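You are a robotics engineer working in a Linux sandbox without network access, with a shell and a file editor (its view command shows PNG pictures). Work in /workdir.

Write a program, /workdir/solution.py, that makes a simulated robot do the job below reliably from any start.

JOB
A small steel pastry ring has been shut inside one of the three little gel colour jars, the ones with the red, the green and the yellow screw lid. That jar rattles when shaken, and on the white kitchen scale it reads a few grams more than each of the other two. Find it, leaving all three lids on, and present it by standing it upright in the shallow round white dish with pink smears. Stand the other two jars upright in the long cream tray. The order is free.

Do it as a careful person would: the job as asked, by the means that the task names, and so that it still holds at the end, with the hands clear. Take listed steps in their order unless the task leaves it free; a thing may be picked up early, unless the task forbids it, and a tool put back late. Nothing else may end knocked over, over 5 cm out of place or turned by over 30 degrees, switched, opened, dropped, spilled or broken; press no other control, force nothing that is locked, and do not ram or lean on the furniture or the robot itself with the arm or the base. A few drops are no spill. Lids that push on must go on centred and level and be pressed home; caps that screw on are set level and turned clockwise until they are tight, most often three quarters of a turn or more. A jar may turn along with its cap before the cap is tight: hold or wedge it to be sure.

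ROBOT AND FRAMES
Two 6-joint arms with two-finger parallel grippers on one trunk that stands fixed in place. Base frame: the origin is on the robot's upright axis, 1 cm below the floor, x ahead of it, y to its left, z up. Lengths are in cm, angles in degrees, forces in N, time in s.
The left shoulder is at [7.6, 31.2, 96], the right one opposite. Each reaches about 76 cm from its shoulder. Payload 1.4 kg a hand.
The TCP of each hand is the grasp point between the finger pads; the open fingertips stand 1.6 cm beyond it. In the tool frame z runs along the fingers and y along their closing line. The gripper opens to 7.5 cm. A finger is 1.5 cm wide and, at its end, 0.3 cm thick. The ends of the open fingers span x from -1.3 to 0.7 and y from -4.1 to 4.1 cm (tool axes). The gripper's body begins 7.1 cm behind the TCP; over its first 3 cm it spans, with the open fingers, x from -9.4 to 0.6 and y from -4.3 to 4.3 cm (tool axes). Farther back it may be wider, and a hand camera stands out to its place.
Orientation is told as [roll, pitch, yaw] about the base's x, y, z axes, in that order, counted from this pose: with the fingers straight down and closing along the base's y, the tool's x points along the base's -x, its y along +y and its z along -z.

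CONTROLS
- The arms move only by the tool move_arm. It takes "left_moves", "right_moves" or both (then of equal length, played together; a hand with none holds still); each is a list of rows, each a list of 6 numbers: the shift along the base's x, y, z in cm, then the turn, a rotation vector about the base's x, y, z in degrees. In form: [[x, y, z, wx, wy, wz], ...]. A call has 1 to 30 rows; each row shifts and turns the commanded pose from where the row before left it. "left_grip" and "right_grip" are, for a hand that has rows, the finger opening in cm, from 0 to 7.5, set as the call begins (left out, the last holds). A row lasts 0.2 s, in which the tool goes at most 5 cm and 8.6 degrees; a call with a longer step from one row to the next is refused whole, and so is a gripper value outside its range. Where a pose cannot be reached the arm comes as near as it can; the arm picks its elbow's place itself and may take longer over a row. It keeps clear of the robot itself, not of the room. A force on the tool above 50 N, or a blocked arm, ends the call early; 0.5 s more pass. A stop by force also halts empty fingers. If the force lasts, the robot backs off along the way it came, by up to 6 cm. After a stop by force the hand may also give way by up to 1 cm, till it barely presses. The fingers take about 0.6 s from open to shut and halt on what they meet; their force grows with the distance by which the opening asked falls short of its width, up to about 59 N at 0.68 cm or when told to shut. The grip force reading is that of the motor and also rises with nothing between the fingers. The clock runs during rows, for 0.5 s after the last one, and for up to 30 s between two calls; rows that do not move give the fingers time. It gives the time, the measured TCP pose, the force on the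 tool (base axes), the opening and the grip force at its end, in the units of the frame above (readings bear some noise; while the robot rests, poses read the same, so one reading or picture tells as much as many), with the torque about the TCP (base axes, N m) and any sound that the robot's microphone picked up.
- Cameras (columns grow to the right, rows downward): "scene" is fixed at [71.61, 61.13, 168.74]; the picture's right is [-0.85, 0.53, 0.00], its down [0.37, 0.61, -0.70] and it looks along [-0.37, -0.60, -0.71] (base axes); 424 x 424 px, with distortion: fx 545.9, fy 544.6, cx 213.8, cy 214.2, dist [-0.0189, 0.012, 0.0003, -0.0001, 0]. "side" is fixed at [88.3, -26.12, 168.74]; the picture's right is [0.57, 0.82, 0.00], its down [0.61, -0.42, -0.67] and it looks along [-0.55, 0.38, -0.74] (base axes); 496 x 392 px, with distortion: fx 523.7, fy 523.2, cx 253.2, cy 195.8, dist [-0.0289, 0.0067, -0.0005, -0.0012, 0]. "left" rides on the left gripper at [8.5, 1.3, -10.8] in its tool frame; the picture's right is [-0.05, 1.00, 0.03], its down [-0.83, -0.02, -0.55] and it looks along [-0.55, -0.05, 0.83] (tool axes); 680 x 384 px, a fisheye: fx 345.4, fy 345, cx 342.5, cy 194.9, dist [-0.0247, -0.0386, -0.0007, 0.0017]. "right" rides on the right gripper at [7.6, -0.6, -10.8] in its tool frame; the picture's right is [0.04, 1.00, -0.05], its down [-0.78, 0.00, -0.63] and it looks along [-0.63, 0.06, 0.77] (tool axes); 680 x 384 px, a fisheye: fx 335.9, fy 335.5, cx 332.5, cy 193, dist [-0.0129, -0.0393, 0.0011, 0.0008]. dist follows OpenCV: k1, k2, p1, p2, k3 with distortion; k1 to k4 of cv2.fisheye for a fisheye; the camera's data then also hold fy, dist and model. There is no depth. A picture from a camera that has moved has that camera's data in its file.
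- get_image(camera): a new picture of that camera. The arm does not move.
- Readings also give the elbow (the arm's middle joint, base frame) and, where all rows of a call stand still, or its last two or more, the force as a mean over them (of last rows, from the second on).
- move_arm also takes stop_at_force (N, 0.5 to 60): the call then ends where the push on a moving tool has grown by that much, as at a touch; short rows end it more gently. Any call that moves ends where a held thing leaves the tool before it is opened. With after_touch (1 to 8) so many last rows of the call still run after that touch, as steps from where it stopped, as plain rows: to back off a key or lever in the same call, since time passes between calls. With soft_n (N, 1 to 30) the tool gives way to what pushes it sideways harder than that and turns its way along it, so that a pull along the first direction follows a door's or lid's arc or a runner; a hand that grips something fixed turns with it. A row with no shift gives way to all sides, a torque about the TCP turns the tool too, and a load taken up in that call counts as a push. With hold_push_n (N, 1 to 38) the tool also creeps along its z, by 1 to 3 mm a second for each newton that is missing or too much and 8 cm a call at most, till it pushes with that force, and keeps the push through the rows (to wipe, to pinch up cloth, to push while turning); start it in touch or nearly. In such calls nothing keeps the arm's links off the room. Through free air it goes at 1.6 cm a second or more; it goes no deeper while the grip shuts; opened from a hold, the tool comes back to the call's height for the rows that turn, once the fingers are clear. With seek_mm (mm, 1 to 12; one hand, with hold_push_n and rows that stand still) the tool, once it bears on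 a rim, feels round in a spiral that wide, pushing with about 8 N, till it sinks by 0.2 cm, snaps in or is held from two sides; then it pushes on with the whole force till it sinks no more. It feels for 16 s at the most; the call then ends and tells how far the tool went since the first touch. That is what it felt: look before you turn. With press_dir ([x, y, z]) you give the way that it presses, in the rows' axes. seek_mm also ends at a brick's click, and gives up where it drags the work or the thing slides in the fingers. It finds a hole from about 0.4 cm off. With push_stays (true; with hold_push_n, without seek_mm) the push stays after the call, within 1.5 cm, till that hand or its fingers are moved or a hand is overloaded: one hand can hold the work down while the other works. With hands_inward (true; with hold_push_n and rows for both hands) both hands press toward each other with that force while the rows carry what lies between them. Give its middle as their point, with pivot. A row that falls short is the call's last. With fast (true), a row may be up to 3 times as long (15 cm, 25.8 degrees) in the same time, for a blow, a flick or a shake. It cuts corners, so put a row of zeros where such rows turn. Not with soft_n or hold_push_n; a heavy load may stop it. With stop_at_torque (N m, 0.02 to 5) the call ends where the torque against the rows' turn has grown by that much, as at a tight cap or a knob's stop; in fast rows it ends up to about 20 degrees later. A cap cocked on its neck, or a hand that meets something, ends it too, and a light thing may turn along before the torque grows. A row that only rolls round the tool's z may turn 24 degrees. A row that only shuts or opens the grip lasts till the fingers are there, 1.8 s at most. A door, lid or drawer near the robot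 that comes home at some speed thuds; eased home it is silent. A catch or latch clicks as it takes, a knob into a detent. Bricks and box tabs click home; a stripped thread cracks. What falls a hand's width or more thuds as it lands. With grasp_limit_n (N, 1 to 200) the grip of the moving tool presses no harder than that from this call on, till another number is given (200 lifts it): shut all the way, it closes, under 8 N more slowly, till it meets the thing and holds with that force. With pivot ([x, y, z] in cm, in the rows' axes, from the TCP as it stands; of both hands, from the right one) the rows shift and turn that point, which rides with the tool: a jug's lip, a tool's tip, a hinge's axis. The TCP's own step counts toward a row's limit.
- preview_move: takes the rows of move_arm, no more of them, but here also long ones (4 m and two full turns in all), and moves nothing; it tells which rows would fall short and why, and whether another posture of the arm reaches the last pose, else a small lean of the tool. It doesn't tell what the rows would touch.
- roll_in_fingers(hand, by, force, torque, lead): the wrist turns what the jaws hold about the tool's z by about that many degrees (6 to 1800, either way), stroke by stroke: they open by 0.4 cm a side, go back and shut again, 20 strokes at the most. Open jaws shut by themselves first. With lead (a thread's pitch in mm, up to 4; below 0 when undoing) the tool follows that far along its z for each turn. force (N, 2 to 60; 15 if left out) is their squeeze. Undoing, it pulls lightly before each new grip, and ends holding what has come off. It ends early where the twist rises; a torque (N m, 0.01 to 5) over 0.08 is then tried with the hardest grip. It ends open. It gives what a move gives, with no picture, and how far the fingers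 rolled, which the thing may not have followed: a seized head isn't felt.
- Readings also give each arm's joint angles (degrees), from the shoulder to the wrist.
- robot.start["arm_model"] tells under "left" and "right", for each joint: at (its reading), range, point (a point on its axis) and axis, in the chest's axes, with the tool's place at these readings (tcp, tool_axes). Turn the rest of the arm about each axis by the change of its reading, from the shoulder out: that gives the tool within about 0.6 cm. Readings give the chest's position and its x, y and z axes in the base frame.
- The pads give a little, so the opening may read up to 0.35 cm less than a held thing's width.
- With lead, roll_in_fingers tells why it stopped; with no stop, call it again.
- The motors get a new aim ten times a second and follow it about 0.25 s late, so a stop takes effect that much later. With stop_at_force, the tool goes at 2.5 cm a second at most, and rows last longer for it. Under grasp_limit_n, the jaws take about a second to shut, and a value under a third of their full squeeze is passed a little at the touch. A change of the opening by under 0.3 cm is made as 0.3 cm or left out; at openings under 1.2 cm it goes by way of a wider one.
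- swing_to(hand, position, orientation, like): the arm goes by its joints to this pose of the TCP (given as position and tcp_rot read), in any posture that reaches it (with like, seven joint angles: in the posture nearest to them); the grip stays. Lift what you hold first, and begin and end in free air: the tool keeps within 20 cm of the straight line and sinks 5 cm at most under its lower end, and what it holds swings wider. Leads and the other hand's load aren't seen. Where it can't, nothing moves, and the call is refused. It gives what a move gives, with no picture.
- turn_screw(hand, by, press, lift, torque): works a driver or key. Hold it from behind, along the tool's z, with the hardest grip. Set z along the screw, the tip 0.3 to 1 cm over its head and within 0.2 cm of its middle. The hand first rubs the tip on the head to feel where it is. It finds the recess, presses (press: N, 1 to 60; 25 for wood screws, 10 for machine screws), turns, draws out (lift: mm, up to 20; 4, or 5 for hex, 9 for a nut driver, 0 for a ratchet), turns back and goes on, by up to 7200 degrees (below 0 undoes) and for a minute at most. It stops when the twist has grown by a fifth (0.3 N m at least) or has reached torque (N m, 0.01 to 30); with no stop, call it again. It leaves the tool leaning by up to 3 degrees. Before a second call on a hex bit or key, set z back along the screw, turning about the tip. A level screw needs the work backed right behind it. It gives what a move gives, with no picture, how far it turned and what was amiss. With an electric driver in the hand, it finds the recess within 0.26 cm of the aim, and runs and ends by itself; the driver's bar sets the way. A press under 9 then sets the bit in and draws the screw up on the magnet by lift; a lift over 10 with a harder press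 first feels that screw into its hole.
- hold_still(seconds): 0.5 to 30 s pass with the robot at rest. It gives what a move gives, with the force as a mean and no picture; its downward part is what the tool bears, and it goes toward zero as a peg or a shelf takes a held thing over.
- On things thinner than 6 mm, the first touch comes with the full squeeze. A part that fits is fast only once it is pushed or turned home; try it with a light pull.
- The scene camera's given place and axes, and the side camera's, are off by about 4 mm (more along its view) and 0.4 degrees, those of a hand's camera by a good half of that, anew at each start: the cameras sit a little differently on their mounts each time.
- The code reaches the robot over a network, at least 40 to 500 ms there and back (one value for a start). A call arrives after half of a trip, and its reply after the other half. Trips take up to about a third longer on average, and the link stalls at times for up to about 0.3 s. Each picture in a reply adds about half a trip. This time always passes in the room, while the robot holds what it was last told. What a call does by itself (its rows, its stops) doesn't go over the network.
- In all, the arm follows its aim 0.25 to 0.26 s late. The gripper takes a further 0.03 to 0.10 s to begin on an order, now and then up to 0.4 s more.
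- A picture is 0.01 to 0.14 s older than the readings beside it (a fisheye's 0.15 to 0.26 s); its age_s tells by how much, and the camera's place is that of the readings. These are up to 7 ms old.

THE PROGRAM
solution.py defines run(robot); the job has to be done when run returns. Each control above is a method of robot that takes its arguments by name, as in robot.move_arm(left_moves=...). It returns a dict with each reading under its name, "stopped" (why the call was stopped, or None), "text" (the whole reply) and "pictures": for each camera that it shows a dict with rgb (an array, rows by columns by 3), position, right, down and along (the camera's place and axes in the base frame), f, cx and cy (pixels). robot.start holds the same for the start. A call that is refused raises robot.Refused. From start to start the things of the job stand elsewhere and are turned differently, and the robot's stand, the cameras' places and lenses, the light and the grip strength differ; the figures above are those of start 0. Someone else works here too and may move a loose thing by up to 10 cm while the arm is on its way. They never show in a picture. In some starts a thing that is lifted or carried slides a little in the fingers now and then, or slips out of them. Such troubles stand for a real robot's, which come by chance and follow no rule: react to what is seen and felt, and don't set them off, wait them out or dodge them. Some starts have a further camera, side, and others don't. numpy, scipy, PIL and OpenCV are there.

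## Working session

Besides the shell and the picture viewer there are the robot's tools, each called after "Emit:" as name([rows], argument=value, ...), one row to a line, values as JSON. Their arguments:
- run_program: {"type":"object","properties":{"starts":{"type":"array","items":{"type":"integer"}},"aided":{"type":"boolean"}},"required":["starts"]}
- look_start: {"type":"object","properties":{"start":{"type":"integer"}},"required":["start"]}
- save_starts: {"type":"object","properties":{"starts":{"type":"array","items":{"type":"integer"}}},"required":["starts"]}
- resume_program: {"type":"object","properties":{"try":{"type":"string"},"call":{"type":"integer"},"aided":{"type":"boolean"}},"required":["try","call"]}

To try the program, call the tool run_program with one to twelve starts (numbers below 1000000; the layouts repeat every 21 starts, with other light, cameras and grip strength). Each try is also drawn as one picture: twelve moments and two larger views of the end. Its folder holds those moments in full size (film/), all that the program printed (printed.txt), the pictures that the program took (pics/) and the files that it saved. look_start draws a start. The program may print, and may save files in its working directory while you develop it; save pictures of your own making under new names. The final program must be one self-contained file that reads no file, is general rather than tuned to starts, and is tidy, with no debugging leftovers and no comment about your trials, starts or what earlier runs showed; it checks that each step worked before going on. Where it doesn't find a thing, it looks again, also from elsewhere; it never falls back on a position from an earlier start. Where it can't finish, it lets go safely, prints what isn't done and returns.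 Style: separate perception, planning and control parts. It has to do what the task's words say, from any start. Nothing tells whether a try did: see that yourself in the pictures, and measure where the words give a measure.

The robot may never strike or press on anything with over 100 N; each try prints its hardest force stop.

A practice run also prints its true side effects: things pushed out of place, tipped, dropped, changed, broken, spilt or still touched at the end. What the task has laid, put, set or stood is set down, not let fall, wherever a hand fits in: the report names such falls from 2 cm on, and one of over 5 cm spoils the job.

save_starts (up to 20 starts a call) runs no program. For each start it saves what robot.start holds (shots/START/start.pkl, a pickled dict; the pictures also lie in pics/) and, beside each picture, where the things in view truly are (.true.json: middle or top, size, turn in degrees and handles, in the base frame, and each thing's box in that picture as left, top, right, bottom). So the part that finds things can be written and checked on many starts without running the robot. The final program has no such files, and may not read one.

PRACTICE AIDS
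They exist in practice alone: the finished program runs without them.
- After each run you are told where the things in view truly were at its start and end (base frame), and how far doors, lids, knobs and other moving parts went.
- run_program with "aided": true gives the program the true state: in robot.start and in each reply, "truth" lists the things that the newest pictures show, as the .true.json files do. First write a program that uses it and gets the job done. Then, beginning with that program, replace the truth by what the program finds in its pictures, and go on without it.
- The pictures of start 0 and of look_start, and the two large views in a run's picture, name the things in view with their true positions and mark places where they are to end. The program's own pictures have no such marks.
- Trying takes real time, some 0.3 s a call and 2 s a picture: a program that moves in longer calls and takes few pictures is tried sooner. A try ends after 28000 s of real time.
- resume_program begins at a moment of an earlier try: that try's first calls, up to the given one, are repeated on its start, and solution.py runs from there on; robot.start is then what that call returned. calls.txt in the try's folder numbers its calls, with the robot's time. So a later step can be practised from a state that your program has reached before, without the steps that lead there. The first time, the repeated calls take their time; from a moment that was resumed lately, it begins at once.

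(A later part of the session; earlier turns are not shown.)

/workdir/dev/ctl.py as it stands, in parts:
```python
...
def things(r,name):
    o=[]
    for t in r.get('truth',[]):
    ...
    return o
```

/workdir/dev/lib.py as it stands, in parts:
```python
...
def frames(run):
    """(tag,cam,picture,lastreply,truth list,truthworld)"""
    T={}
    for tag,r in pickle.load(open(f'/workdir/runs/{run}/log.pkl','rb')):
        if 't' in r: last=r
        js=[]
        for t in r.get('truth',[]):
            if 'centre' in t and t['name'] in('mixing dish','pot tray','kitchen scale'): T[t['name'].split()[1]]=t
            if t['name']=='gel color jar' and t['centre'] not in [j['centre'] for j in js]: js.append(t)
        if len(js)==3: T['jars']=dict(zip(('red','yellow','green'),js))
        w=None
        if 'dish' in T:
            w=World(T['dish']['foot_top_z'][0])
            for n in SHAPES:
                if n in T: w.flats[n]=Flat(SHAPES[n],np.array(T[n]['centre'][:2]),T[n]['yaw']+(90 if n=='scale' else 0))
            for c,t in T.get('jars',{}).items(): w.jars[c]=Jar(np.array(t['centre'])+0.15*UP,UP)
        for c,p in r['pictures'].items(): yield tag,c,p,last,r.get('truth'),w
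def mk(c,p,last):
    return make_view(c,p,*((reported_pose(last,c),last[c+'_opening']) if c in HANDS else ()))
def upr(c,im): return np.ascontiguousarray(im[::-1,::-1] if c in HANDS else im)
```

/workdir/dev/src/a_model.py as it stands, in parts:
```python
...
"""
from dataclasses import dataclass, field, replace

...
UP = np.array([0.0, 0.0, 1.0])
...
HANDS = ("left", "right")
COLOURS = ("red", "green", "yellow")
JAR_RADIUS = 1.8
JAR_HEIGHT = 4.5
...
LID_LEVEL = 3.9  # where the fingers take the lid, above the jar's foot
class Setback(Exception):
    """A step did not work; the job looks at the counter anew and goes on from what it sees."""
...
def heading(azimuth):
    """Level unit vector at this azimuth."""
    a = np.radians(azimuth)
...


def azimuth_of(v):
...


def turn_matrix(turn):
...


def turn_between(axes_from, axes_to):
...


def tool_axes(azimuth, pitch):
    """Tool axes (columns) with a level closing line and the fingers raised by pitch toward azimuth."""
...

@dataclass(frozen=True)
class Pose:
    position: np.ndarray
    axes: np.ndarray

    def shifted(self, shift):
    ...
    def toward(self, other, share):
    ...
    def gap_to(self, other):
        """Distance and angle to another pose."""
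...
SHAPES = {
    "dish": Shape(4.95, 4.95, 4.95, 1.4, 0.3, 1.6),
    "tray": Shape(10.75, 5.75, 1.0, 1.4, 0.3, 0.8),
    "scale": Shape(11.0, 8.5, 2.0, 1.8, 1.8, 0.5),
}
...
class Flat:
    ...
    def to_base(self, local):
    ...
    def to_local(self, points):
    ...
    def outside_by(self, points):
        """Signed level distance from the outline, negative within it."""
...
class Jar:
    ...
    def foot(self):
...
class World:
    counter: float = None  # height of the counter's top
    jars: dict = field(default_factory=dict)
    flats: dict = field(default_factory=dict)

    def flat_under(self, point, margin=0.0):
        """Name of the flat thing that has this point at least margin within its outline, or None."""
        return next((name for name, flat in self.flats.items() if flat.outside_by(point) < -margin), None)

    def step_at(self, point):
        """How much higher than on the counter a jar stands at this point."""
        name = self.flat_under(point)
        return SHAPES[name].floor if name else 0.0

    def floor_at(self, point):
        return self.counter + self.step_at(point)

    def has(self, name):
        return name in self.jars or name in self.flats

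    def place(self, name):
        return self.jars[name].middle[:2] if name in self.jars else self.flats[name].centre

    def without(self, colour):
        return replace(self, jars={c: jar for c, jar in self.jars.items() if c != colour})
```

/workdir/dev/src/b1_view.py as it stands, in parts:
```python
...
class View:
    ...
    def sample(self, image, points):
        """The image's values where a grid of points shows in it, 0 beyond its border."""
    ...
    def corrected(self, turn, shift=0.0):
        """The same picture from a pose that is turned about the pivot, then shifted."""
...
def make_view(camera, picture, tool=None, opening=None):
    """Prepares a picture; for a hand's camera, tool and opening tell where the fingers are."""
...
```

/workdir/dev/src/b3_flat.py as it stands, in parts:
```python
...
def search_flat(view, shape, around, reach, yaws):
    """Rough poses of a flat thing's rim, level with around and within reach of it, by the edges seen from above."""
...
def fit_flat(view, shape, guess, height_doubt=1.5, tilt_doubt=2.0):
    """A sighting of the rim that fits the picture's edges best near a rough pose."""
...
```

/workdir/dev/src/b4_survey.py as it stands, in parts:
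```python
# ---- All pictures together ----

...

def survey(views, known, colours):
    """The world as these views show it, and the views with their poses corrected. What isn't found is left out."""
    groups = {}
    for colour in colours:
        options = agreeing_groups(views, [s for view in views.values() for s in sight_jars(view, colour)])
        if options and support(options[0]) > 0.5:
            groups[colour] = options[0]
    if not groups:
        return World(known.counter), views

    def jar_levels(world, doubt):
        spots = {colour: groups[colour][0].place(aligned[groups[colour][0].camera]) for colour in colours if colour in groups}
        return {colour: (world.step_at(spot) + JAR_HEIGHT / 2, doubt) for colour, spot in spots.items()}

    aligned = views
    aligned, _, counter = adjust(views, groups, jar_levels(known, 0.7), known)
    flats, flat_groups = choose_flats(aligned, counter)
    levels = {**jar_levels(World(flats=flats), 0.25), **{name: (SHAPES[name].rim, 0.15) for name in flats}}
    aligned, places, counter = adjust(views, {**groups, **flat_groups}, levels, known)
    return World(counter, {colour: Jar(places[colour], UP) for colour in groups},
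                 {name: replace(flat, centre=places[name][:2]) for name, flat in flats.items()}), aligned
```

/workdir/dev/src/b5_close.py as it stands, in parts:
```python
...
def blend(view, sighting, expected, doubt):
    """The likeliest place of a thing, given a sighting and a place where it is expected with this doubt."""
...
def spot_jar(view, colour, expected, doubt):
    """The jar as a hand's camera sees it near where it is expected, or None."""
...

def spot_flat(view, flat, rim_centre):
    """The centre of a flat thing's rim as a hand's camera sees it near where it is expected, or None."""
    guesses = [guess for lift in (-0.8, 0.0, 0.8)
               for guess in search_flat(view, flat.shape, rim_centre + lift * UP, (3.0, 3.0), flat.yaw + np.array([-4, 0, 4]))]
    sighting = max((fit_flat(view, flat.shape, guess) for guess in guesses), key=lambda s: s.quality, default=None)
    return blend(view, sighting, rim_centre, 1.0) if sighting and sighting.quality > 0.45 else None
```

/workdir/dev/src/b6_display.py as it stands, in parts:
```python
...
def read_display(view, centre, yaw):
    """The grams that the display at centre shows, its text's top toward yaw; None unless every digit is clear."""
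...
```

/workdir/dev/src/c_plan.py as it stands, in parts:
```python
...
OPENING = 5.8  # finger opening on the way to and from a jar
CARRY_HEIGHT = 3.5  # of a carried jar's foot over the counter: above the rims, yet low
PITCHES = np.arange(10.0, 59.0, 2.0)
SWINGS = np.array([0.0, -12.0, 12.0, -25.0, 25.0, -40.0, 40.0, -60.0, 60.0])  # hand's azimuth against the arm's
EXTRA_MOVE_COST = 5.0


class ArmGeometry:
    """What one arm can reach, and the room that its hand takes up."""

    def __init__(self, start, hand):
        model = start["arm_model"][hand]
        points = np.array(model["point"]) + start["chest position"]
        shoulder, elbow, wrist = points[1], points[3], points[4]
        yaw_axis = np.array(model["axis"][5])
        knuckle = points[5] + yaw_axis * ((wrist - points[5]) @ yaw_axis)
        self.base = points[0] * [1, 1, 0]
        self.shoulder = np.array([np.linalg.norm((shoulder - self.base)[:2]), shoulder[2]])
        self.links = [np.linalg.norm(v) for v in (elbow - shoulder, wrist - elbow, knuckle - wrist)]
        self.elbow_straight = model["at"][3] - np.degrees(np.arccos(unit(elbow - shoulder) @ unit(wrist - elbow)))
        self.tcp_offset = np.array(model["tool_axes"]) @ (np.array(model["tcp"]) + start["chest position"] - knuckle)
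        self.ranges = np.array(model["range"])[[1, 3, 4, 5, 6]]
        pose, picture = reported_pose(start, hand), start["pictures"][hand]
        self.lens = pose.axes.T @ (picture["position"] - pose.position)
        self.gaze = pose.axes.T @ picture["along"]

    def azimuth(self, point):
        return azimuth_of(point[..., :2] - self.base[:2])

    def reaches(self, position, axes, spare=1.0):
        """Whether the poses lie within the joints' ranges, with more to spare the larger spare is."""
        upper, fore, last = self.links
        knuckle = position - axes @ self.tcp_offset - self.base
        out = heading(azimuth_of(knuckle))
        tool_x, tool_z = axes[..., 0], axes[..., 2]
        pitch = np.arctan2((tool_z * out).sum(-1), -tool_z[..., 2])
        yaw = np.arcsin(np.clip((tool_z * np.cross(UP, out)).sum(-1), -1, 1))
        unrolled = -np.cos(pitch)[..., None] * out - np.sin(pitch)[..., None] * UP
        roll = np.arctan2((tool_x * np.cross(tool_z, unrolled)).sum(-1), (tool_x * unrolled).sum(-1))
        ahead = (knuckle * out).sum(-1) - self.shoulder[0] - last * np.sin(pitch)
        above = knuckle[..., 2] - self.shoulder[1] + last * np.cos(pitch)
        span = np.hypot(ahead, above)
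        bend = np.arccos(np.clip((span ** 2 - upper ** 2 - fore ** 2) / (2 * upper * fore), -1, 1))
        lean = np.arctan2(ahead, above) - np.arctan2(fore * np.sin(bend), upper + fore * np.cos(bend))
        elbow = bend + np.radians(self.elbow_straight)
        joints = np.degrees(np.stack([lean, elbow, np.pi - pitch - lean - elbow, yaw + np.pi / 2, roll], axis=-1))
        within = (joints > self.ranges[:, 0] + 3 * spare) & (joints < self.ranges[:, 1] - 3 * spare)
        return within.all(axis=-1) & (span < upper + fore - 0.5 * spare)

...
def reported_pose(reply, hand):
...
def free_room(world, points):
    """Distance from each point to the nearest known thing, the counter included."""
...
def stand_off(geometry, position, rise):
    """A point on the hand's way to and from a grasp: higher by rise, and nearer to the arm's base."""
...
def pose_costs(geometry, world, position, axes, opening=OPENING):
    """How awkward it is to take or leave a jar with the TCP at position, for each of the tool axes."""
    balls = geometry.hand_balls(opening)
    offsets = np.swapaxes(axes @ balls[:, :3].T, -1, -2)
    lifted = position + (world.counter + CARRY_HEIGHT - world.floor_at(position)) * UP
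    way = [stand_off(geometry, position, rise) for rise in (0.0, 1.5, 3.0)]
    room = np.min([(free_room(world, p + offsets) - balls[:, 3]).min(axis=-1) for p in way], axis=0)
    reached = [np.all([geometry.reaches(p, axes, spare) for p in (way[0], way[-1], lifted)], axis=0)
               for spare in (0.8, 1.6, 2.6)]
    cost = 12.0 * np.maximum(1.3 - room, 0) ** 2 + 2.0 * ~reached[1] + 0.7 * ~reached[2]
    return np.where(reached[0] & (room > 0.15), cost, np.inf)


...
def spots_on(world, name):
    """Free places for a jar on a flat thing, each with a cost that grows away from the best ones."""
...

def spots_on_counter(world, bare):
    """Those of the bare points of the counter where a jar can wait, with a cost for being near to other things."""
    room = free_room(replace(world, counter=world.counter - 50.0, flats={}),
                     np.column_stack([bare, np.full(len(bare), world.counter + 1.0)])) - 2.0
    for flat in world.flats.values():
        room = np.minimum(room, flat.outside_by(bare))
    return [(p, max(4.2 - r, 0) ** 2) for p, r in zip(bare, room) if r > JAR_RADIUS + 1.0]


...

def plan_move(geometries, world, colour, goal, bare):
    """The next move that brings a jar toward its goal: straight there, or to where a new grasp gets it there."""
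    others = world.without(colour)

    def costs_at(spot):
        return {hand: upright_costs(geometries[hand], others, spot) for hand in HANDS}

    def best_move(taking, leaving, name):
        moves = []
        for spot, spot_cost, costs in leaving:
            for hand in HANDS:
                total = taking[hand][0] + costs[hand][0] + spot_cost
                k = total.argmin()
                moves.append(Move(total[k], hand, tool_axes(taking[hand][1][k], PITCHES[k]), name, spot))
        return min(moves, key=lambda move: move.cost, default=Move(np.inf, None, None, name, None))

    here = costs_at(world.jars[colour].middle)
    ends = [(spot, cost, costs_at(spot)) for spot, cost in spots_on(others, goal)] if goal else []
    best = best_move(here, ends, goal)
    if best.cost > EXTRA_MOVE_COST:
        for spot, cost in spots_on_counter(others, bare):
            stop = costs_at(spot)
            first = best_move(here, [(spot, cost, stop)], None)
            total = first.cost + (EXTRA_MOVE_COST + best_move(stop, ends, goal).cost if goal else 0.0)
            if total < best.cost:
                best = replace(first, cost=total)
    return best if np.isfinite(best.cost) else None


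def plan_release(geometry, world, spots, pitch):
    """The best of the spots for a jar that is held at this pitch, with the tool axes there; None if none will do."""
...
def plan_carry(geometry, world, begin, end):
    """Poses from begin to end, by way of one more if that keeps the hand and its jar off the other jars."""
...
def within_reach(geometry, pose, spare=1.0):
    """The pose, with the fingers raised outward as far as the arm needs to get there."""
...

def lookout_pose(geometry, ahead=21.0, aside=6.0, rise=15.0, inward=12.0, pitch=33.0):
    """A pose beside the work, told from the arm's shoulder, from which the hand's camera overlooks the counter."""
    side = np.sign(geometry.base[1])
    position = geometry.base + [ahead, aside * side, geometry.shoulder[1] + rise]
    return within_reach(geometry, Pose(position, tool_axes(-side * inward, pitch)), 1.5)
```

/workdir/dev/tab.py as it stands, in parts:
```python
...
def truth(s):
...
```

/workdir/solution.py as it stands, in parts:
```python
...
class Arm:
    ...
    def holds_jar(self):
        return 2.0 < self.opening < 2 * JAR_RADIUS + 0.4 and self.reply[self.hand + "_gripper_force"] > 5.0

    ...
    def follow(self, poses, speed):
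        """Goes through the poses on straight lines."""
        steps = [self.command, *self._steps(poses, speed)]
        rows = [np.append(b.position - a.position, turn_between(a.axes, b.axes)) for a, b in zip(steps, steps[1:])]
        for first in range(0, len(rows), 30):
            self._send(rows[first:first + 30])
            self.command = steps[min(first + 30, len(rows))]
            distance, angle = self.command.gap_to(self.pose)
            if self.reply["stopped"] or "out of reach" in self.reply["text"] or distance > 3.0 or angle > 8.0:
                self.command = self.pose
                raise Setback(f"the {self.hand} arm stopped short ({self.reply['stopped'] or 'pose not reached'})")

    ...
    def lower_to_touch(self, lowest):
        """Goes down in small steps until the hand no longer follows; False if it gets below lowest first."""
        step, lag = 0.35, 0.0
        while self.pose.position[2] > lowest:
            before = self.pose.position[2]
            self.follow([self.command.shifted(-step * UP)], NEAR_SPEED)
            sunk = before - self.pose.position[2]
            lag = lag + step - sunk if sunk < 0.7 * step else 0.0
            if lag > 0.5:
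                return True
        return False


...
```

```bash
cd /workdir/dev; python3 - <<'E'
s=open('src/c_plan.py').read()
s=s.replace("CARRY_HEIGHT = 3.5  #","CARRY_HEIGHT = 3.9  #")
s=s.replace("EXTRA_MOVE_COST = 5.0\n","EXTRA_MOVE_COST = 5.0\nCLEAR_RISE, NEAR_RISE = 7.5, 3.5  # heights over a grasp: clear of all things, and close enough to aim\n")
s=s.replace('''    """What one arm can reach, and the room that its hand takes up."""''','''    """What one arm can reach, the room that its hand takes up, and how far its readings are off."""''')
s=s.replace('''        self.gaze = pose.axes.T @ picture["along"]
''','''        self.gaze = pose.axes.T @ picture["along"]
        self.offset, self.skew = np.zeros(3), np.eye(3)  # from reading to truth: in base axes, in tool axes

    def true_pose(self, reading):
        return Pose(reading.position + self.offset, reading.axes @ self.skew)

    def reading_at(self, pose):
        return Pose(pose.position - self.offset, pose.axes @ self.skew.T)
''')
s=s.replace('''        knuckle = position - axes @ self.tcp_offset - self.base
        out = heading(azimuth_of(knuckle))
        tool_x, tool_z = axes[..., 0], axes[..., 2]
''','''        reading = self.reading_at(Pose(position, axes))
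        knuckle = reading.position - reading.axes @ self.tcp_offset - self.base
        out = heading(azimuth_of(knuckle))
        tool_x, tool_z = reading.axes[..., 0], reading.axes[..., 2]
''')
s=s.replace("(world.counter + CARRY_HEIGHT - world.floor_at(position))","(CARRY_HEIGHT + 0.5 - world.step_at(position))").replace("for rise in (0.0, 1.5, 3.0)]","for rise in (0.0, NEAR_RISE / 2, NEAR_RISE)]")
s=s.replace("def spots_on_counter(world, bare):\n    \"\"\"Those of the bare points of the counter where a jar can wait, with a cost for being near to other things.\"\"\"\n","def spots_on_counter(world):\n    \"\"\"Bare places on the counter where a jar can wait, with a cost for being near to other things.\"\"\"\n")
a=s.index("    room = free_room(replace(world");b=s.index("@dataclass(frozen=True)\nclass Move")
s=s[:a]+'''    room = np.min([flat.outside_by(world.bare) for flat in world.flats.values()]
                  + [np.linalg.norm(world.bare - jar.middle[:2], axis=1) - 4.0 for jar in world.jars.values()], axis=0)
    return [(spot, max(4.5 - r, 0) ** 2) for spot, r in zip(world.bare, room) if r > JAR_RADIUS + 1.2]


'''+s[b:]
s=s.replace("def plan_move(geometries, world, colour, goal, bare):","def plan_move(geometries, world, colour, goal):").replace("spots_on_counter(others, bare)","spots_on_counter(others)")
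a=s.index("def lookout_pose")
s=s[:a]+'''LOOKOUTS = ((21.0, 6.0, 15.0, 14.0, 31.0), (24.0, 8.0, 21.0, 35.0, 22.0), (22.0, -6.0, 22.0, 0.0, 18.0),
            (36.0, 8.0, 18.0, 50.0, 28.0))  # ahead of the arm's base, aside, above its shoulder, turned inward, pitch


def lookout_pose(geometry, ahead, aside, rise, inward, pitch):
    """A pose beside the work from which the hand's camera overlooks the counter, however it sits on its bracket."""
    side = np.sign(geometry.base[1])
    gaze = tool_axes(0.0, pitch) @ geometry.gaze
    over_tcp = np.degrees(np.arctan2(-geometry.gaze[0], geometry.gaze[2]) - np.arctan2(geometry.lens[0], -geometry.lens[2]))
    axes = tool_axes(-side * inward - azimuth_of(gaze), pitch - 0.6 * over_tcp)
    return within_reach(geometry, Pose(geometry.base + [ahead, aside * side, geometry.shoulder[1] + rise], axes), 1.5)


def reading_poses(geometry, point):
    """Poses from which the hand's camera sees a point at close range past the fingers, each from another side."""
    poses = []
    for aside, swing in ((6.0, 0.0), (0.0, 0.0), (-6.0, 0.0), (5.0, 30.0), (-5.0, -30.0), (11.0, 0.0), (-11.0, 0.0)):
        axes = tool_axes(geometry.azimuth(point) + swing, np.arange(0.0, 36.0, 3.0))
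        positions = point - axes @ [0.0, aside, 10.5]
        poses += [Pose(positions[k], axes[k]) for k in np.flatnonzero(geometry.reaches(positions, axes, 1.5))[:1]]
    return poses


def stands_on(world, colour, name):
    """Whether the jar stands upright on the floor of this flat thing."""
    jar, flat = world.jars[colour], world.flats[name]
    return jar.tilt < 10.0 and flat.outside_by(jar.middle) < -(flat.shape.wall + JAR_RADIUS - 0.4)


def heavy_jar(weights):
    """The colour of the jar with the ring, as far as the weights so far tell; else None."""
    ranked = sorted(weights, key=weights.get, reverse=True)
    lead = weights[ranked[0]] - weights[ranked[1]] if len(ranked) > 1 else 0
    return ranked[0] if lead >= (1 if len(ranked) == len(COLOURS) else 4) else None


def next_errand(world, weights):
    """What comes next: (colour, "read"), (colour, the flat thing to stand it on, or None for the counter), or None."""
    heavy = heavy_jar(weights)
    on = {name: [c for c in COLOURS if world.flats[name].outside_by(world.jars[c].middle) < 1.0] for name in SHAPES}
    unweighed = [colour for colour in COLOURS if colour not in weights]
    if len(on["scale"]) == 1 and on["scale"][0] in unweighed:
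        return on["scale"][0], "read" if stands_on(world, on["scale"][0], "scale") else "scale"
    if heavy and not stands_on(world, heavy, "dish"):
        intruders = [colour for colour in on["dish"] if colour != heavy]
        return (intruders[0], None) if intruders else (heavy, "dish")
    if on["scale"]:
        colour = max(on["scale"], key=lambda c: c in weights)
        return colour, "tray" if colour in weights else None
    if unweighed:
        return min(unweighed, key=lambda c: world.flats["scale"].outside_by(world.jars[c].middle)), "scale"
    return next(((colour, "tray") for colour in COLOURS if colour != heavy and not stands_on(world, colour, "tray")), None)


'''
open('src/c_plan.py','w').write(s)
s=open('src/a_model.py').read()
s=s.replace('''    flats: dict = field(default_factory=dict)
''','''    flats: dict = field(default_factory=dict)
    bare: np.ndarray = None  # points of the counter with nothing on them
''')
s=s.replace('''    def without(self, colour):''','''    def joined(self, other, names):
        """This world with the named things as the other one has them."""
        return replace(self, jars={**self.jars, **{n: other.jars[n] for n in names if n in other.jars}},
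                       flats={**self.flats, **{n: other.flats[n] for n in names if n in other.flats}})

    def without(self, colour):''')
s=s.replace('''

@dataclass(frozen=True)
class Flat:''','''THINGS = (*COLOURS, *SHAPES)


@dataclass(frozen=True)
class Flat:''')
open('src/a_model.py','w').write(s)
s=open('src/b5_close.py').read()
a=s.index("def spot_flat")
s=s[:a]+'''def spot_flat(view, flat, counter):
    """The pose of a flat thing's rim as a hand's camera sees it near where it is expected, or None."""
    centre, yaws = np.append(flat.centre, counter + flat.shape.rim), flat.yaw + np.array([-4.0, 0.0, 4.0])
    guesses = [guess for lift in (-1.2, 0.0, 1.2) for guess in search_flat(view, flat.shape, centre + lift * UP, (3.0, 3.0), yaws)]
    sighting = max((fit_flat(view, flat.shape, guess) for guess in guesses), key=lambda s: s.quality, default=None)
    if sighting is None or sighting.quality < 0.55:
        return None
    return Pose(blend(view, sighting, centre, 1.0), turn_matrix(azimuth_of(view.pose.axes @ sighting.direction) * UP))


'''
open('src/b5_close.py','w').write(s)
s=open('src/b4_survey.py').read()
s=s.replace('''def survey(views''','''def bare_points(views, places, counter):
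    """Points of the counter amid the job's things around which at least one view shows nothing but counter."""
    hull = cv2.convexHull(np.array(places, np.float32)[:, :2].copy())
    (x0, y0), (x1, y1) = hull.min(axis=(0, 1)), hull.max(axis=(0, 1))
    points = np.array([(x, y) for x in np.arange(x0, x1 + 2.0, 2.0) for y in np.arange(y0, y1 + 2.0, 2.0)
                       if cv2.pointPolygonTest(hull, (float(x), float(y)), True) > -1.5])
    disc = np.concatenate([radius * heading(np.arange(0.0, 360.0, 6.0)) for radius in (0.8, 1.6, 2.4)])
    patches = np.column_stack([points, np.full(len(points), counter)])[:, None] + disc
    plain = [(view.sample(view.open_to_counter, patches).min(axis=1) > 0.5)
             & (np.ptp(view.sample(view.whiteness, patches), axis=1) < 0.45) for view in views.values()]
    return points[np.any(plain, axis=0)]


def survey(views''')
a=s.index("    return World(counter, {colour")
s=s[:a]+'''    jars = {colour: Jar(places[colour], UP) for colour in groups}
    flats = {name: replace(flat, centre=places[name][:2]) for name, flat in flats.items()}
    return World(counter, jars, flats, bare_points(aligned, list(places.values()), counter)), aligned


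'''
open('src/b4_survey.py','w').write(s)
E
cat > src/d_ctl.py <<'E'
# ======================================================================================================
# Control
# ======================================================================================================

GRIP_FORCE = 30.0
ROW_TIME = 0.2
FREE_SPEED, CARRY_SPEED, NEAR_SPEED = 18.0, 8.0, 5.0  # cm a second


def steps_between(begin, poses, speed):
    """Poses one row apart on the straight lines from begin through the poses."""
    for end in poses:
        distance, angle = begin.gap_to(end)
        count = int(np.ceil(max(distance / (speed * ROW_TIME), angle / min(0.5 * speed, 6.0), 1)))
        yield from [begin.toward(end, (k + 1) / count) for k in range(count)]
        begin = end


class Arm:
    """Moves one arm to true poses in the base frame and keeps its newest readings."""

    def __init__(self, robot, hand):
        self.robot, self.hand, self.reply = robot, hand, robot.start
        self.geometry = ArmGeometry(robot.start, hand)
        self._commanded = self.reading

    @property
    def reading(self):
        return reported_pose(self.reply, self.hand)

    @property
    def pose(self):
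        return self.geometry.true_pose(self.reading)

    @property
    def command(self):
        return self.geometry.true_pose(self._commanded)

    @property
    def opening(self):
        return self.reply[self.hand + "_opening"]

    @property
    def holds_jar(self):
        return 2.0 < self.opening < 2 * JAR_RADIUS + 0.4 and self.reply[self.hand + "_gripper_force"] > 5.0

    def _send(self, rows, **options):
        try:
            self.reply = self.robot.move_arm(**{self.hand + "_moves": np.asarray(rows, float).tolist()}, **options)
        except self.robot.Refused as refusal:
            raise Setback(f"the {self.hand} arm refused a move ({refusal})") from refusal

    def grip(self, opening):
        self._send(np.zeros((1, 6)), grasp_limit_n=GRIP_FORCE, **{self.hand + "_grip": opening})
        if self.reply["stopped"]:
            self._commanded = self.reading

    def follow(self, poses, speed, spare=0.15):
        """Goes through the poses on straight lines; the fingers rise a little wherever the wrist needs it."""
        steps = [within_reach(self.geometry, step, spare) for step in steps_between(self.command, poses, speed)]
        steps = [self._commanded, *steps_between(self._commanded, map(self.geometry.reading_at, steps), 1.2 * speed)]
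        rows = [np.append(b.position - a.position, turn_between(a.axes, b.axes)) for a, b in zip(steps, steps[1:])]
        for first in range(0, len(rows), 30):
            self._send(rows[first:first + 30])
            self._commanded = steps[min(first + 30, len(rows))]
            distance, angle = self._commanded.gap_to(self.reading)
            if self.reply["stopped"] or "out of reach" in self.reply["text"] or distance > 3.0 or angle > 8.0:
                self._commanded = self.reading
                raise Setback(f"the {self.hand} arm stopped short ({self.reply['stopped'] or 'pose not reached'})")

    def travel(self, pose):
        self.follow([pose], FREE_SPEED, spare=0.6)

    def settle(self, pose, tolerance, axes=(1, 1, 1)):
        """Takes out what the joints' friction has left between the hand and the pose, along the chosen base axes."""
        for _ in range(3):
            now = self.pose
            miss = (pose.position - now.position) * axes
            aim = Pose(self.command.position + miss, pose.axes @ now.axes.T @ self.command.axes)
            if (np.linalg.norm(miss) < tolerance and now.gap_to(pose)[1] < 1.5) or aim.gap_to(pose)[0] > 2.0:
                return
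            self.follow([aim], NEAR_SPEED)

    def carry(self, poses):
        """Goes through the poses at the height of the last one, in short stretches that each make up for the sag."""
        height = poses[-1].position[2]
        steps = list(steps_between(self.command, poses, CARRY_SPEED))
        for first in range(0, len(steps), 3):
            sag = np.clip(self.command.position[2] - self.pose.position[2], 0.0, 1.6)
            self.follow([step.shifted((height + sag - step.position[2]) * UP) for step in steps[first:first + 3]],
                        1.5 * CARRY_SPEED)
            if not self.holds_jar:
                raise Setback("the jar slipped out of the fingers")

    def lower_to_touch(self, lowest):
        """Goes down in small steps until the hand no longer follows; False if it gets below lowest first."""
        step, lag = 0.35, 0.0
        while self.pose.position[2] > lowest:
            before = self.pose.position[2]
            self.follow([self.command.shifted(-step * UP)], NEAR_SPEED)
            sunk = before - self.pose.position[2]
            lag = lag + step - sunk if sunk < 0.7 * step else 0.0
            if lag > 0.5:
                return True
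        return False


E
cat > src/e_job.py <<'E'
# ======================================================================================================
# The job
# ======================================================================================================

MOST_ERRANDS = 45
MOST_SETBACKS = 16


class Job:
    """Looks, runs one errand, and looks again, until the pictures show the job as done."""

    def __init__(self, robot):
        self.robot = robot
        self.arms = {hand: Arm(robot, hand) for hand in HANDS}
        self.geometries = {hand: arm.geometry for hand, arm in self.arms.items()}
        self.world = World()
        self.weights = {}

    # ---- Looking ----

    def view(self, camera):
        picture = self.robot.get_image(camera=camera)["pictures"][camera]
        arm = self.arms.get(camera)
        return make_view(camera, picture, arm.reading, arm.opening) if arm else make_view(camera, picture)

    def close_view(self, arm):
        return self.view(arm.hand).corrected(turn_between(arm.reading.axes, arm.pose.axes), arm.geometry.offset)

    def look_over_counter(self):
        """Finds all things with both hands out of the way, from further lookouts if the first doesn't show them all."""
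        found = set()
        for lookout in LOOKOUTS:
            for arm in self.arms.values():
                self.withdraw(arm, lookout)
            views = {camera: self.view(camera) for camera in self.robot.start["pictures"]}
            seen, aligned = survey(views, self.world, COLOURS)
            if not seen.jars:
                continue
            for hand, arm in self.arms.items():
                correction = aligned[hand].pose.axes @ views[hand].pose.axes.T
                arm.geometry.skew = turn_matrix(turn_between(np.eye(3), correction) @ arm.reading.axes)
            self.world = replace(self.world.joined(seen, THINGS), counter=seen.counter, bare=seen.bare)
            found.update(filter(seen.has, THINGS))
            if len(found) == len(THINGS):
                return
        raise Setback("not found: " + ", ".join(name for name in THINGS if name not in found))

    def watch(self, arm, colours):
        """Looks with all cameras but the working hand's. Returns the things that they see, and those that have moved."""
        views = {camera: self.view(camera) for camera in self.robot.start["pictures"] if camera != arm.hand}
        seen, _ = survey(views, self.world, colours)
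        shifts = {name: np.linalg.norm(seen.place(name) - self.world.place(name)) for name in filter(seen.has, THINGS)}
        moved = [name for name, shift in shifts.items() if 1.5 < shift < 13.0]
        self.world = self.world.joined(seen, moved)
        return [name for name, shift in shifts.items() if shift < 13.0], moved

    def aim_at_jar(self, arm, colour, doubt):
        """Corrects the hand's readings by where its camera sees the jar. Returns by how much, or None if it doesn't."""
        jar = self.world.jars[colour]
        seen = spot_jar(self.close_view(arm), colour, jar, doubt)
        if seen is None:
            return None
        arm.geometry.offset += jar.middle - seen.middle
        return np.linalg.norm(jar.middle - seen.middle)

    def aim_at_flat(self, arm, view, name):
        """Corrects the hand's readings by where its view shows a flat thing. Returns the rim's pose there, or None."""
        flat = self.world.flats[name]
        rim = spot_flat(view, flat, self.world.counter)
        if rim is not None:
            arm.geometry.offset += np.append(flat.centre, self.world.counter + flat.shape.rim) - rim.position
        return rim

    # ---- Handling ----

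    def withdraw(self, arm, lookout=LOOKOUTS[0]):
        """Takes an empty hand up from among the things, and then to a lookout."""
        if arm.opening < OPENING - 0.5:
            arm.grip(OPENING)
        pose = arm.pose
        if self.world.counter is None:
            arm.travel(pose.shifted(max(arm.geometry.shoulder[1] + 6.0 - pose.position[2], 0.0) * UP))
        else:
            rise = self.world.floor_at(pose.position) + LID_LEVEL + CLEAR_RISE - pose.position[2]
            if rise > 1.0:
                arm.follow([Pose(stand_off(arm.geometry, pose.position, rise), pose.axes)], CARRY_SPEED)
        goal = lookout_pose(arm.geometry, *lookout)
        distance, angle = arm.command.gap_to(goal)
        if distance > 2.0 or angle > 6.0:
            arm.travel(goal)

    def plan(self, colour, goal):
        move = plan_move(self.geometries, self.world, colour, goal)
        if move is None:
            raise Setback(f"no hand can bring the {colour} jar to the {goal or 'counter'}")
        return move

    def close_in(self, arm, colour, axes, rise, tolerance):
        """Goes to rise over the grasp, and corrects until the hand's camera shows the jar where it should be."""
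        goal = Pose(stand_off(arm.geometry, self.world.jars[colour].lid, rise), axes)
        arm.follow([goal], NEAR_SPEED)
        for _ in range(3):
            correction = self.aim_at_jar(arm, colour, 0.8)
            if correction is None:
                raise Setback(f"the {colour} jar is not where it was")
            arm.settle(goal, tolerance)
            if correction < 0.5:
                return

    def pick(self, arm, colour, axes):
        self.close_in(arm, colour, axes, NEAR_RISE, 0.5)
        self.close_in(arm, colour, axes, 0.0, 0.15)
        arm.grip(0.0)
        if not arm.holds_jar:
            raise Setback(f"the fingers missed the {colour} jar")
        lifted = Pose(arm.pose.position + (self.world.counter + CARRY_HEIGHT - self.world.jars[colour].foot[2]) * UP, axes)
        arm.follow([lifted], NEAR_SPEED)

    def hang_of(self, arm, view, colour, hang):
        """Where the held jar's foot is, in tool axes, by the hand's view; hang is where it was."""
        pose = arm.pose
        seen = spot_jar(view, colour, Jar(pose.position + pose.axes @ hang + JAR_HEIGHT / 2 * UP, UP), 0.5)
        return hang if seen is None else (seen.foot - pose.position) @ pose.axes

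    def bring_over(self, arm, colour, move):
        """Carries the held jar over a spot that is free now. Returns the hand's pose with the jar standing there."""
        pitch = np.degrees(np.arccos(-move.axes[2, 2]))
        hang = self.hang_of(arm, self.close_view(arm), colour, -LID_LEVEL * UP @ move.axes)
        others, goal = [c for c in COLOURS if c != colour], move.goal
        self.watch(arm, others)
        for _ in range(4):
            world = self.world.without(colour)
            release = plan_release(arm.geometry, world, spots_on(world, goal), pitch) if goal else None
            if release is None:
                spots = [(spot, cost + np.linalg.norm(spot - move.spot)) for spot, cost in spots_on_counter(world)]
                goal, release = None, plan_release(arm.geometry, world, spots, pitch)
            spot, axes = release or (self.world.place(colour), move.axes)
            over = Pose(np.append(spot, world.counter + CARRY_HEIGHT) - axes @ hang, axes)
            begin = arm.pose.shifted((over.position[2] - arm.pose.position[2]) * UP)
            if begin.position[2] > arm.pose.position[2] + 0.7:
                arm.follow([arm.command.shifted(begin.position - arm.pose.position)], NEAR_SPEED)
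            arm.carry(plan_carry(arm.geometry, world, begin, over))
            seen, moved = self.watch(arm, others)
            view = self.close_view(arm)
            hang = self.hang_of(arm, view, colour, hang)
            if not moved and (goal is None or self.aim_at_flat(arm, view, goal) or goal in seen):
                break
            goal = goal if moved else None
        return Pose(np.append(spot, self.world.floor_at(spot)) - axes @ hang, axes)

    def set_down(self, arm, standing):
        above = standing.shifted(1.1 * UP)
        arm.follow([standing.shifted((arm.command.position[2] - standing.position[2] - 0.3) * UP), above], NEAR_SPEED)
        arm.settle(above, 0.3, axes=(1, 1, 0))
        if not arm.lower_to_touch(standing.position[2] - 2.5):
            raise Setback("the jar met nothing to stand on")
        arm.grip(OPENING)

    def shift_jar(self, colour, goal):
        """Makes one move that brings the jar to its goal, or nearer to it."""
        move = self.plan(colour, goal)
        arm = self.arms[move.hand]
        if abs(arm.opening - OPENING) > 0.5:
            arm.grip(OPENING)
        arm.travel(Pose(stand_off(arm.geometry, self.world.jars[colour].lid, CLEAR_RISE), move.axes))
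        _, moved = self.watch(arm, COLOURS)
        if moved:
            raise Setback("moved meanwhile: " + ", ".join(moved))
        self.aim_at_jar(arm, colour, 1.3)
        move = self.plan(colour, goal)
        if move.hand == arm.hand:
            self.pick(arm, colour, move.axes)
            self.set_down(arm, self.bring_over(arm, colour, move))

    def read_scale(self):
        """The grams on the scale's display, once two pictures from different sides agree on them."""
        scale, readings = self.world.flats["scale"], []
        for end in (1, -1):
            display = np.append(scale.to_base([-end * DISPLAY_FROM_CENTRE, 0.0]), self.world.counter + scale.shape.rim)
            arm = min(self.arms.values(), key=lambda arm: np.linalg.norm(arm.geometry.base - display))
            for pose in reading_poses(arm.geometry, display):
                arm.travel(pose)
                view = self.close_view(arm)
                rim = self.aim_at_flat(arm, view, "scale")
                if rim is not None:
                    top = end * rim.axes[:, 0]
                    grams = read_display(view, rim.position - DISPLAY_FROM_CENTRE * top, azimuth_of(top))
                    if grams and grams in readings:
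                        return grams
                    readings.append(grams)
            self.withdraw(arm)
        raise Setback("the scale's display can't be read")

    def let_go(self):
        """Stands down whatever a hand still holds, right where it is."""
        for arm in self.arms.values():
            if arm.holds_jar:
                arm.lower_to_touch(self.world.counter + LID_LEVEL - 2.5)
                arm.grip(OPENING)

    # ---- From start to end ----

    def run_errand(self):
        """Looks at the counter and does what comes next. Returns False if nothing is left to do."""
        self.let_go()
        self.look_over_counter()
        errand = next_errand(self.world, self.weights)
        if errand is None:
            return False
        colour, goal = errand
        if goal == "read":
            self.weights[colour] = self.read_scale()
            print(f"The {colour} jar weighs {self.weights[colour]} g.")
            if len(self.weights) == len(COLOURS) and heavy_jar(self.weights) is None:
                self.weights = {}
                raise Setback("no jar weighs more than both others")
        else:
            self.shift_jar(colour, goal)
        return True

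    def undone(self):
        heavy = heavy_jar(self.weights)
        if heavy is None:
            return "the jar with the ring isn't found, and the jars aren't sorted"
        goals = {colour: "dish" if colour == heavy else "tray" for colour in COLOURS}
        return ", ".join(f"the {colour} jar isn't in the {goal}" for colour, goal in goals.items()
                         if not stands_on(self.world, colour, goal)) or "the last check is missing"

    def run(self):
        setbacks = 0
        for _ in range(MOST_ERRANDS):
            try:
                if not self.run_errand():
                    print(f"Done: the {heavy_jar(self.weights)} jar stands in the dish, the other two in the tray.")
                    return
            except Setback as setback:
                print(f"Setback: {setback}.")
                setbacks += 1
                if setbacks == MOST_SETBACKS:
                    break
        with suppress(Setback):
            self.let_go()
            self.look_over_counter()
        print(f"Not done: {self.undone()}.")


def run(robot):
    Job(robot).run()
E
sed -i 's/^from dataclasses import/from contextlib import suppress\nfrom dataclasses import/' src/a_model.py
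cat > harness.py <<'E'


# ---------------- DEV HARNESS ----------------
import pickle,builtins,traceback,sys,time
OUT=open('out.txt','w')
def print(*a):
    builtins.print(*a,file=OUT,flush=True)
LOG=[]
class Rec:
    def __init__(s,robot):
        s.robot=robot;s.start=dict(robot.start);s.Refused=robot.Refused;s.last=robot.start;s.truth={};s.note(robot.start,'start')
        if int(robot.start['pictures']['scene']['f']*10)%2: s.start['pictures']={c:p for c,p in s.start['pictures'].items() if c!='side'}
        print('cams',list(s.start['pictures']))
    def tag(s):
        f=sys._getframe();n=[]
        while f:
            if isinstance(f.f_locals.get('self'),Job) and f.f_code.co_name not in('run','run_errand','view','close_view','<dictcomp>'): n.append(f.f_code.co_name)
            f=f.f_back
        return '/'.join(n[::-1])
    def note(s,r,tag):
        LOG.append((tag,r));js=[]
        for t in r.get('truth',[]):
            if 'centre' in t and t['name'] in('mixing dish','pot tray','kitchen scale'):
                n=t['name'].split()[1]
                if n in s.truth and np.linalg.norm(np.subtract(s.truth[n]['centre'],t['centre']))>0.25: print('  !MOVED',n,s.truth[n]['centre'],t['centre'],tag,s.last['t'],s.last['left_position'],s.last['right_position'])
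                s.truth[n]=t
            if t['name']=='gel color jar' and t['centre'] not in [j['centre'] for j in js]: js.append(t)
        if len(js)==3:
            for c,t in zip(('red','yellow','green'),js):
                o=s.truth.get(c)
                near=min(np.linalg.norm(np.subtract(t['centre'],s.last[h+'_position']))+(9 if s.last[h+'_opening']>4 else 0) for h in HANDS)
                if o and near>4.5 and np.linalg.norm(np.subtract(o['centre'],t['centre']))>0.45: print('  !JAR',c,o['centre'],t['centre'],t['tilt'],tag,s.last['t'],s.last['left_position'],s.last['right_position'])
                s.truth[c]=t
    def move_arm(s,**kw):
        r=s.last=s.robot.move_arm(**kw);s.note(r,s.tag())
        x=[l for l in r['text'].split('\n') if not l.startswith(('t:','left_','right_','chest','left joints allow','right joints allow','taken'))]
        if x: print('  !TEXT',r['t'],s.tag(),x)
        return r
    def get_image(s,camera):
        r=s.robot.get_image(camera=camera);s.note(r,s.tag());return r
def wrap(cls,name,after):
    f=getattr(cls,name)
    def g(self,*a,**k):
        r=f(self,*a,**k)
        try: after(self,r,*a)
        except Exception as e: print('dbg',name,repr(e))
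        return r
    setattr(cls,name,g)
def errs(j):
    T=j.robot.truth
    if not T: return ''
    D=np.array([j.world.place(n)-T[n]['centre'][:2] for n in THINGS]);m=np.median(D,axis=0)
    return 'dz %.1f common %s rel %s tilts %s bare %d'%(j.world.counter-T['dish']['foot_top_z'][0],m.round(1),np.linalg.norm(D-m,axis=1).round(1),[(round(j.world.jars[c].tilt),T[c]['tilt']) for c in COLOURS if T[c]['tilt']>3 or j.world.jars[c].tilt>3],len(j.world.bare))
wrap(Job,'look_over_counter',lambda j,r:print(j.robot.last['t'],'#%d survey'%len(LOG),errs(j)))
wrap(Job,'watch',lambda j,r,a,c:(r[1] or len(r[0])<3+len(c)) and print('   #%d watch unseen'%len(LOG),[n for n in (*c,*SHAPES) if n not in r[0]],'moved',r[1],errs(j) if r[1] else ''))
wrap(Job,'plan',lambda j,m,c,g,*a:print('  plan',c,g,m.hand,m.goal,m.spot.round(1),'cost %.1f pitch %.0f'%(m.cost,np.degrees(np.arccos(-m.axes[2,2])))))
wrap(Job,'aim_at_jar',lambda j,r,a,*k:print('   #%d aim'%len(LOG),r if r is None else round(r,2),a.geometry.offset.round(1)))
wrap(Job,'aim_at_flat',lambda j,r,a,*k:print('   #%d aimflat'%len(LOG),r is not None,a.geometry.offset.round(1)))
wrap(Job,'hang_of',lambda j,r,a,v,c,*k:print('   hang',(a.pose.axes@r).round(1),a.opening,*(('foot %.1f'%(j.robot.truth[c]['foot_top_z'][0]-j.robot.truth['dish']['foot_top_z'][0]),'tilt',j.robot.truth[c]['tilt']) if j.robot.truth else ())))
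def touched(a,r,low):
    T=a.robot.truth
    if T:
        c=min(COLOURS,key=lambda c:np.linalg.norm(T[c]['centre']-a.pose.position));n=min(SHAPES,key=lambda n:np.linalg.norm(np.subtract(T[c]['centre'],T[n]['centre'])))
        f=Flat(SHAPES[n],np.array(T[n]['centre'][:2]),T[n]['yaw']+(90 if n=='scale' else 0))
        print('   touch',r,'%.1f'%(a.pose.position[2]-low-2.5),c,n,f.to_local(np.array(T[c]['centre'])).round(1),'foot %.1f'%(T[c]['foot_top_z'][0]-T['dish']['foot_top_z'][0]),'tilt',T[c]['tilt'],a.opening)
wrap(Arm,'lower_to_touch',touched)
def run(robot):
    t0=time.time()
    try: Job(Rec(robot)).run()
    except Exception: print('!CRASH',traceback.format_exc())
    finally:
        print('real time %.0f calls %d'%(time.time()-t0,len(LOG)))
        for tag,r in LOG:
            for p in r['pictures'].values(): p['rgb']=cv2.imencode('.png',p['rgb'])[1]
        pickle.dump(LOG,open('log.pkl','wb'))
E
cat > build.sh <<'E'
cd /workdir/dev; cat src/*.py > final.py; if [ "$1" = dev ]; then cat final.py harness.py $2 > ../solution.py; else cp final.py ../solution.py; fi; python3 -c "exec(open('final.py').read())"; wc -l ../solution.py
E
sed -i "s/        for c,p in r\['pictures'\].items(): yield/        for p in r['pictures'].values():\n            if p['rgb'].ndim<3: p['rgb']=cv2.imdecode(p['rgb'],1)\n        for c,p in r['pictures'].items(): yield/" lib.py
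sh build.sh dev; df -h /workdir | tail -1; du -sh /workdir/runs
```

```text
1407 ../solution.py
/dev/vda        252G  2.8G   79G   4% /
1.2G	/workdir/runs
```

Emit:
run_program(starts=[3,6], aided=true)

```text
start 3: the program ran to its end; ended at 288 s after 256 calls; force stops 0; side effects: none; picture: runs/012_start3/film.png
truly, at the start (base frame, cm): gel color jar middle [54.1, -7.7, 91.3], turned -75.0 degrees; pot tray top [46.0, 12.3, 89.5], turned -95.0 degrees; gel color jar middle [54.9, 1.8, 91.3], turned -92.0 degrees; gel color jar middle [56.5, 10.7, 91.3], turned -80.0 degrees; mixing dish middle [45.3, -7.3, 89.9], turned -21.0 degrees; kitchen scale tare button middle [38.6, -31.7, 91.1], slid to -0.0 (shut 0.0, open 0.2); kitchen scale middle [46.9, -25.7, 90.1], turned -87.0 degrees; pot tray middle [46.0, 12.3, 89.9], turned -95.0 degrees; teaspoon middle [51.3, -44.5, 89.9], turned -71.0 degrees; top supply cabinet drawer middle [58.2, -22.3, 76.3], slid to 0.0 (shut 0.0, open 47.5); jar lid middle [54.1, -7.7, 93.2], turned -75.0 degrees; jar lid middle [56.5, 10.7, 93.2], turned -80.0 degrees; jar lid middle [54.9, 1.8, 93.2], turned -92.0 degrees; second supply cabinet drawer middle [58.2, -22.3, 62.1], slid to 0.0 (shut 0.0, open 47.5); wide brush middle [73.1, -21.2, 89.8], turned 110.0 degrees; right island cupboard door middle [39.3, 21.7, 49.8], turned to 0.0 degrees (shut 0.0, open 108.0)
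truly, at the end (base frame, cm): gel color jar middle [45.4, 7.7, 91.7], turned -57.0 degrees; pot tray top [46.0, 12.3, 89.5], turned -95.0 degrees; gel color jar middle [46.7, 17.0, 91.7], turned -78.0 degrees; gel color jar middle [45.0, -7.5, 91.7], turned -95.0 degrees; mixing dish middle [45.3, -7.3, 89.9], turned -21.0 degrees; kitchen scale tare button middle [38.6, -31.7, 91.1], slid to -0.0 (shut 0.0, open 0.2); kitchen scale middle [46.9, -25.7, 90.1], turned -87.0 degrees; jar lid middle [46.7, 17.0, 93.6], turned -78.0 degrees; teaspoon middle [51.3, -44.5, 89.9], turned -71.0 degrees; jar lid middle [45.0, -7.5, 93.6], turned -93.0 degrees; pot tray middle [46.0, 12.3, 89.9], turned -95.0 degrees; jar lid middle [45.4, 7.7, 93.6], turned -57.0 degrees
truly, parts that move: kitchen scale tare button slides from 0 (shut) to 2 (open) mm: -0 at the start, -0 to -0 on the way, -0 at the end; top supply cabinet drawer slides from 0 (shut) to 475 (open) mm: 0 at the start, 0 to 0 on the way, 0 at the end; second supply cabinet drawer slides from 0 (shut) to 475 (open) mm: 0 at the start, 0 to 0 on the way, 0 at the end; right island cupboard door turns from 0 (shut) to 108 (open) degrees: 0 at the start, 0 to 0 on the way, 0 at the end

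start 6: the program ran to its end; ended at 541 s after 409 calls; force stops 0; side effects: none; picture: runs/012_start6/film.png
truly, at the start (base frame, cm): gel color jar middle [54.7, 17.8, 92.4], turned -85.0 degrees; pot tray top [44.2, 21.4, 90.6], turned 91.0 degrees; gel color jar middle [55.6, 5.5, 92.4], turned -96.0 degrees; gel color jar middle [55.4, -5.1, 92.4], turned -102.0 degrees; mixing dish middle [46.9, -3.7, 91.0], turned -91.0 degrees; pot tray middle [44.2, 21.4, 91.0], turned 91.0 degrees; kitchen scale tare button middle [48.0, -19.7, 92.2], slid to -0.0 (shut 0.0, open 0.2); teaspoon middle [49.2, -40.3, 91.0], turned -44.0 degrees; jar lid middle [54.7, 17.8, 94.3], turned -85.0 degrees; kitchen scale middle [57.8, -22.3, 91.2], turned -138.0 degrees; jar lid middle [55.6, 5.5, 94.3], turned -96.0 degrees; top supply cabinet drawer middle [61.3, -16.0, 77.4], slid to 0.0 (shut 0.0, open 47.5); jar lid middle [55.4, -5.1, 94.3], turned -102.0 degrees; right island cupboard door middle [38.4, 26.1, 50.9], turned to 0.0 degrees (shut 0.0, open 108.0); second supply cabinet drawer middle [61.3, -16.0, 63.2], slid to 0.0 (shut 0.0, open 47.5)
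truly, at the end (base frame, cm): gel color jar middle [43.9, 26.4, 92.8], turned -91.0 degrees; pot tray top [44.2, 21.4, 90.6], turned 91.0 degrees; gel color jar middle [44.1, 16.7, 92.8], turned -80.0 degrees; gel color jar middle [46.7, -3.4, 92.8], turned -97.0 degrees; mixing dish middle [46.9, -3.7, 91.0], turned -91.0 degrees; jar lid middle [43.9, 26.4, 94.7], turned -91.0 degrees; pot tray middle [44.2, 21.4, 91.0], turned 91.0 degrees; jar lid middle [44.1, 16.7, 94.7], turned -80.0 degrees; teaspoon middle [49.2, -40.3, 91.0], turned -44.0 degrees; kitchen scale tare button middle [48.0, -19.7, 92.2], slid to -0.0 (shut 0.0, open 0.2); kitchen scale middle [57.8, -22.3, 91.2], turned -138.0 degrees; jar lid middle [46.7, -3.4, 94.7], turned -97.0 degrees
truly, parts that move: kitchen scale tare button slides from 0 (shut) to 2 (open) mm: -0 at the start, -0 to -0 on the way, -0 at the end; top supply cabinet drawer slides from 0 (shut) to 475 (open) mm: 0 at the start, 0 to 0 on the way, 0 at the end; right island cupboard door turns from 0 (shut) to 108 (open) degrees: 0 at the start, 0 to 0 on the way, 0 at the end; second supply cabinet drawer slides from 0 (shut) to 475 (open) mm: 0 at the start, 0 to 0 on the way, 0 at the end
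```

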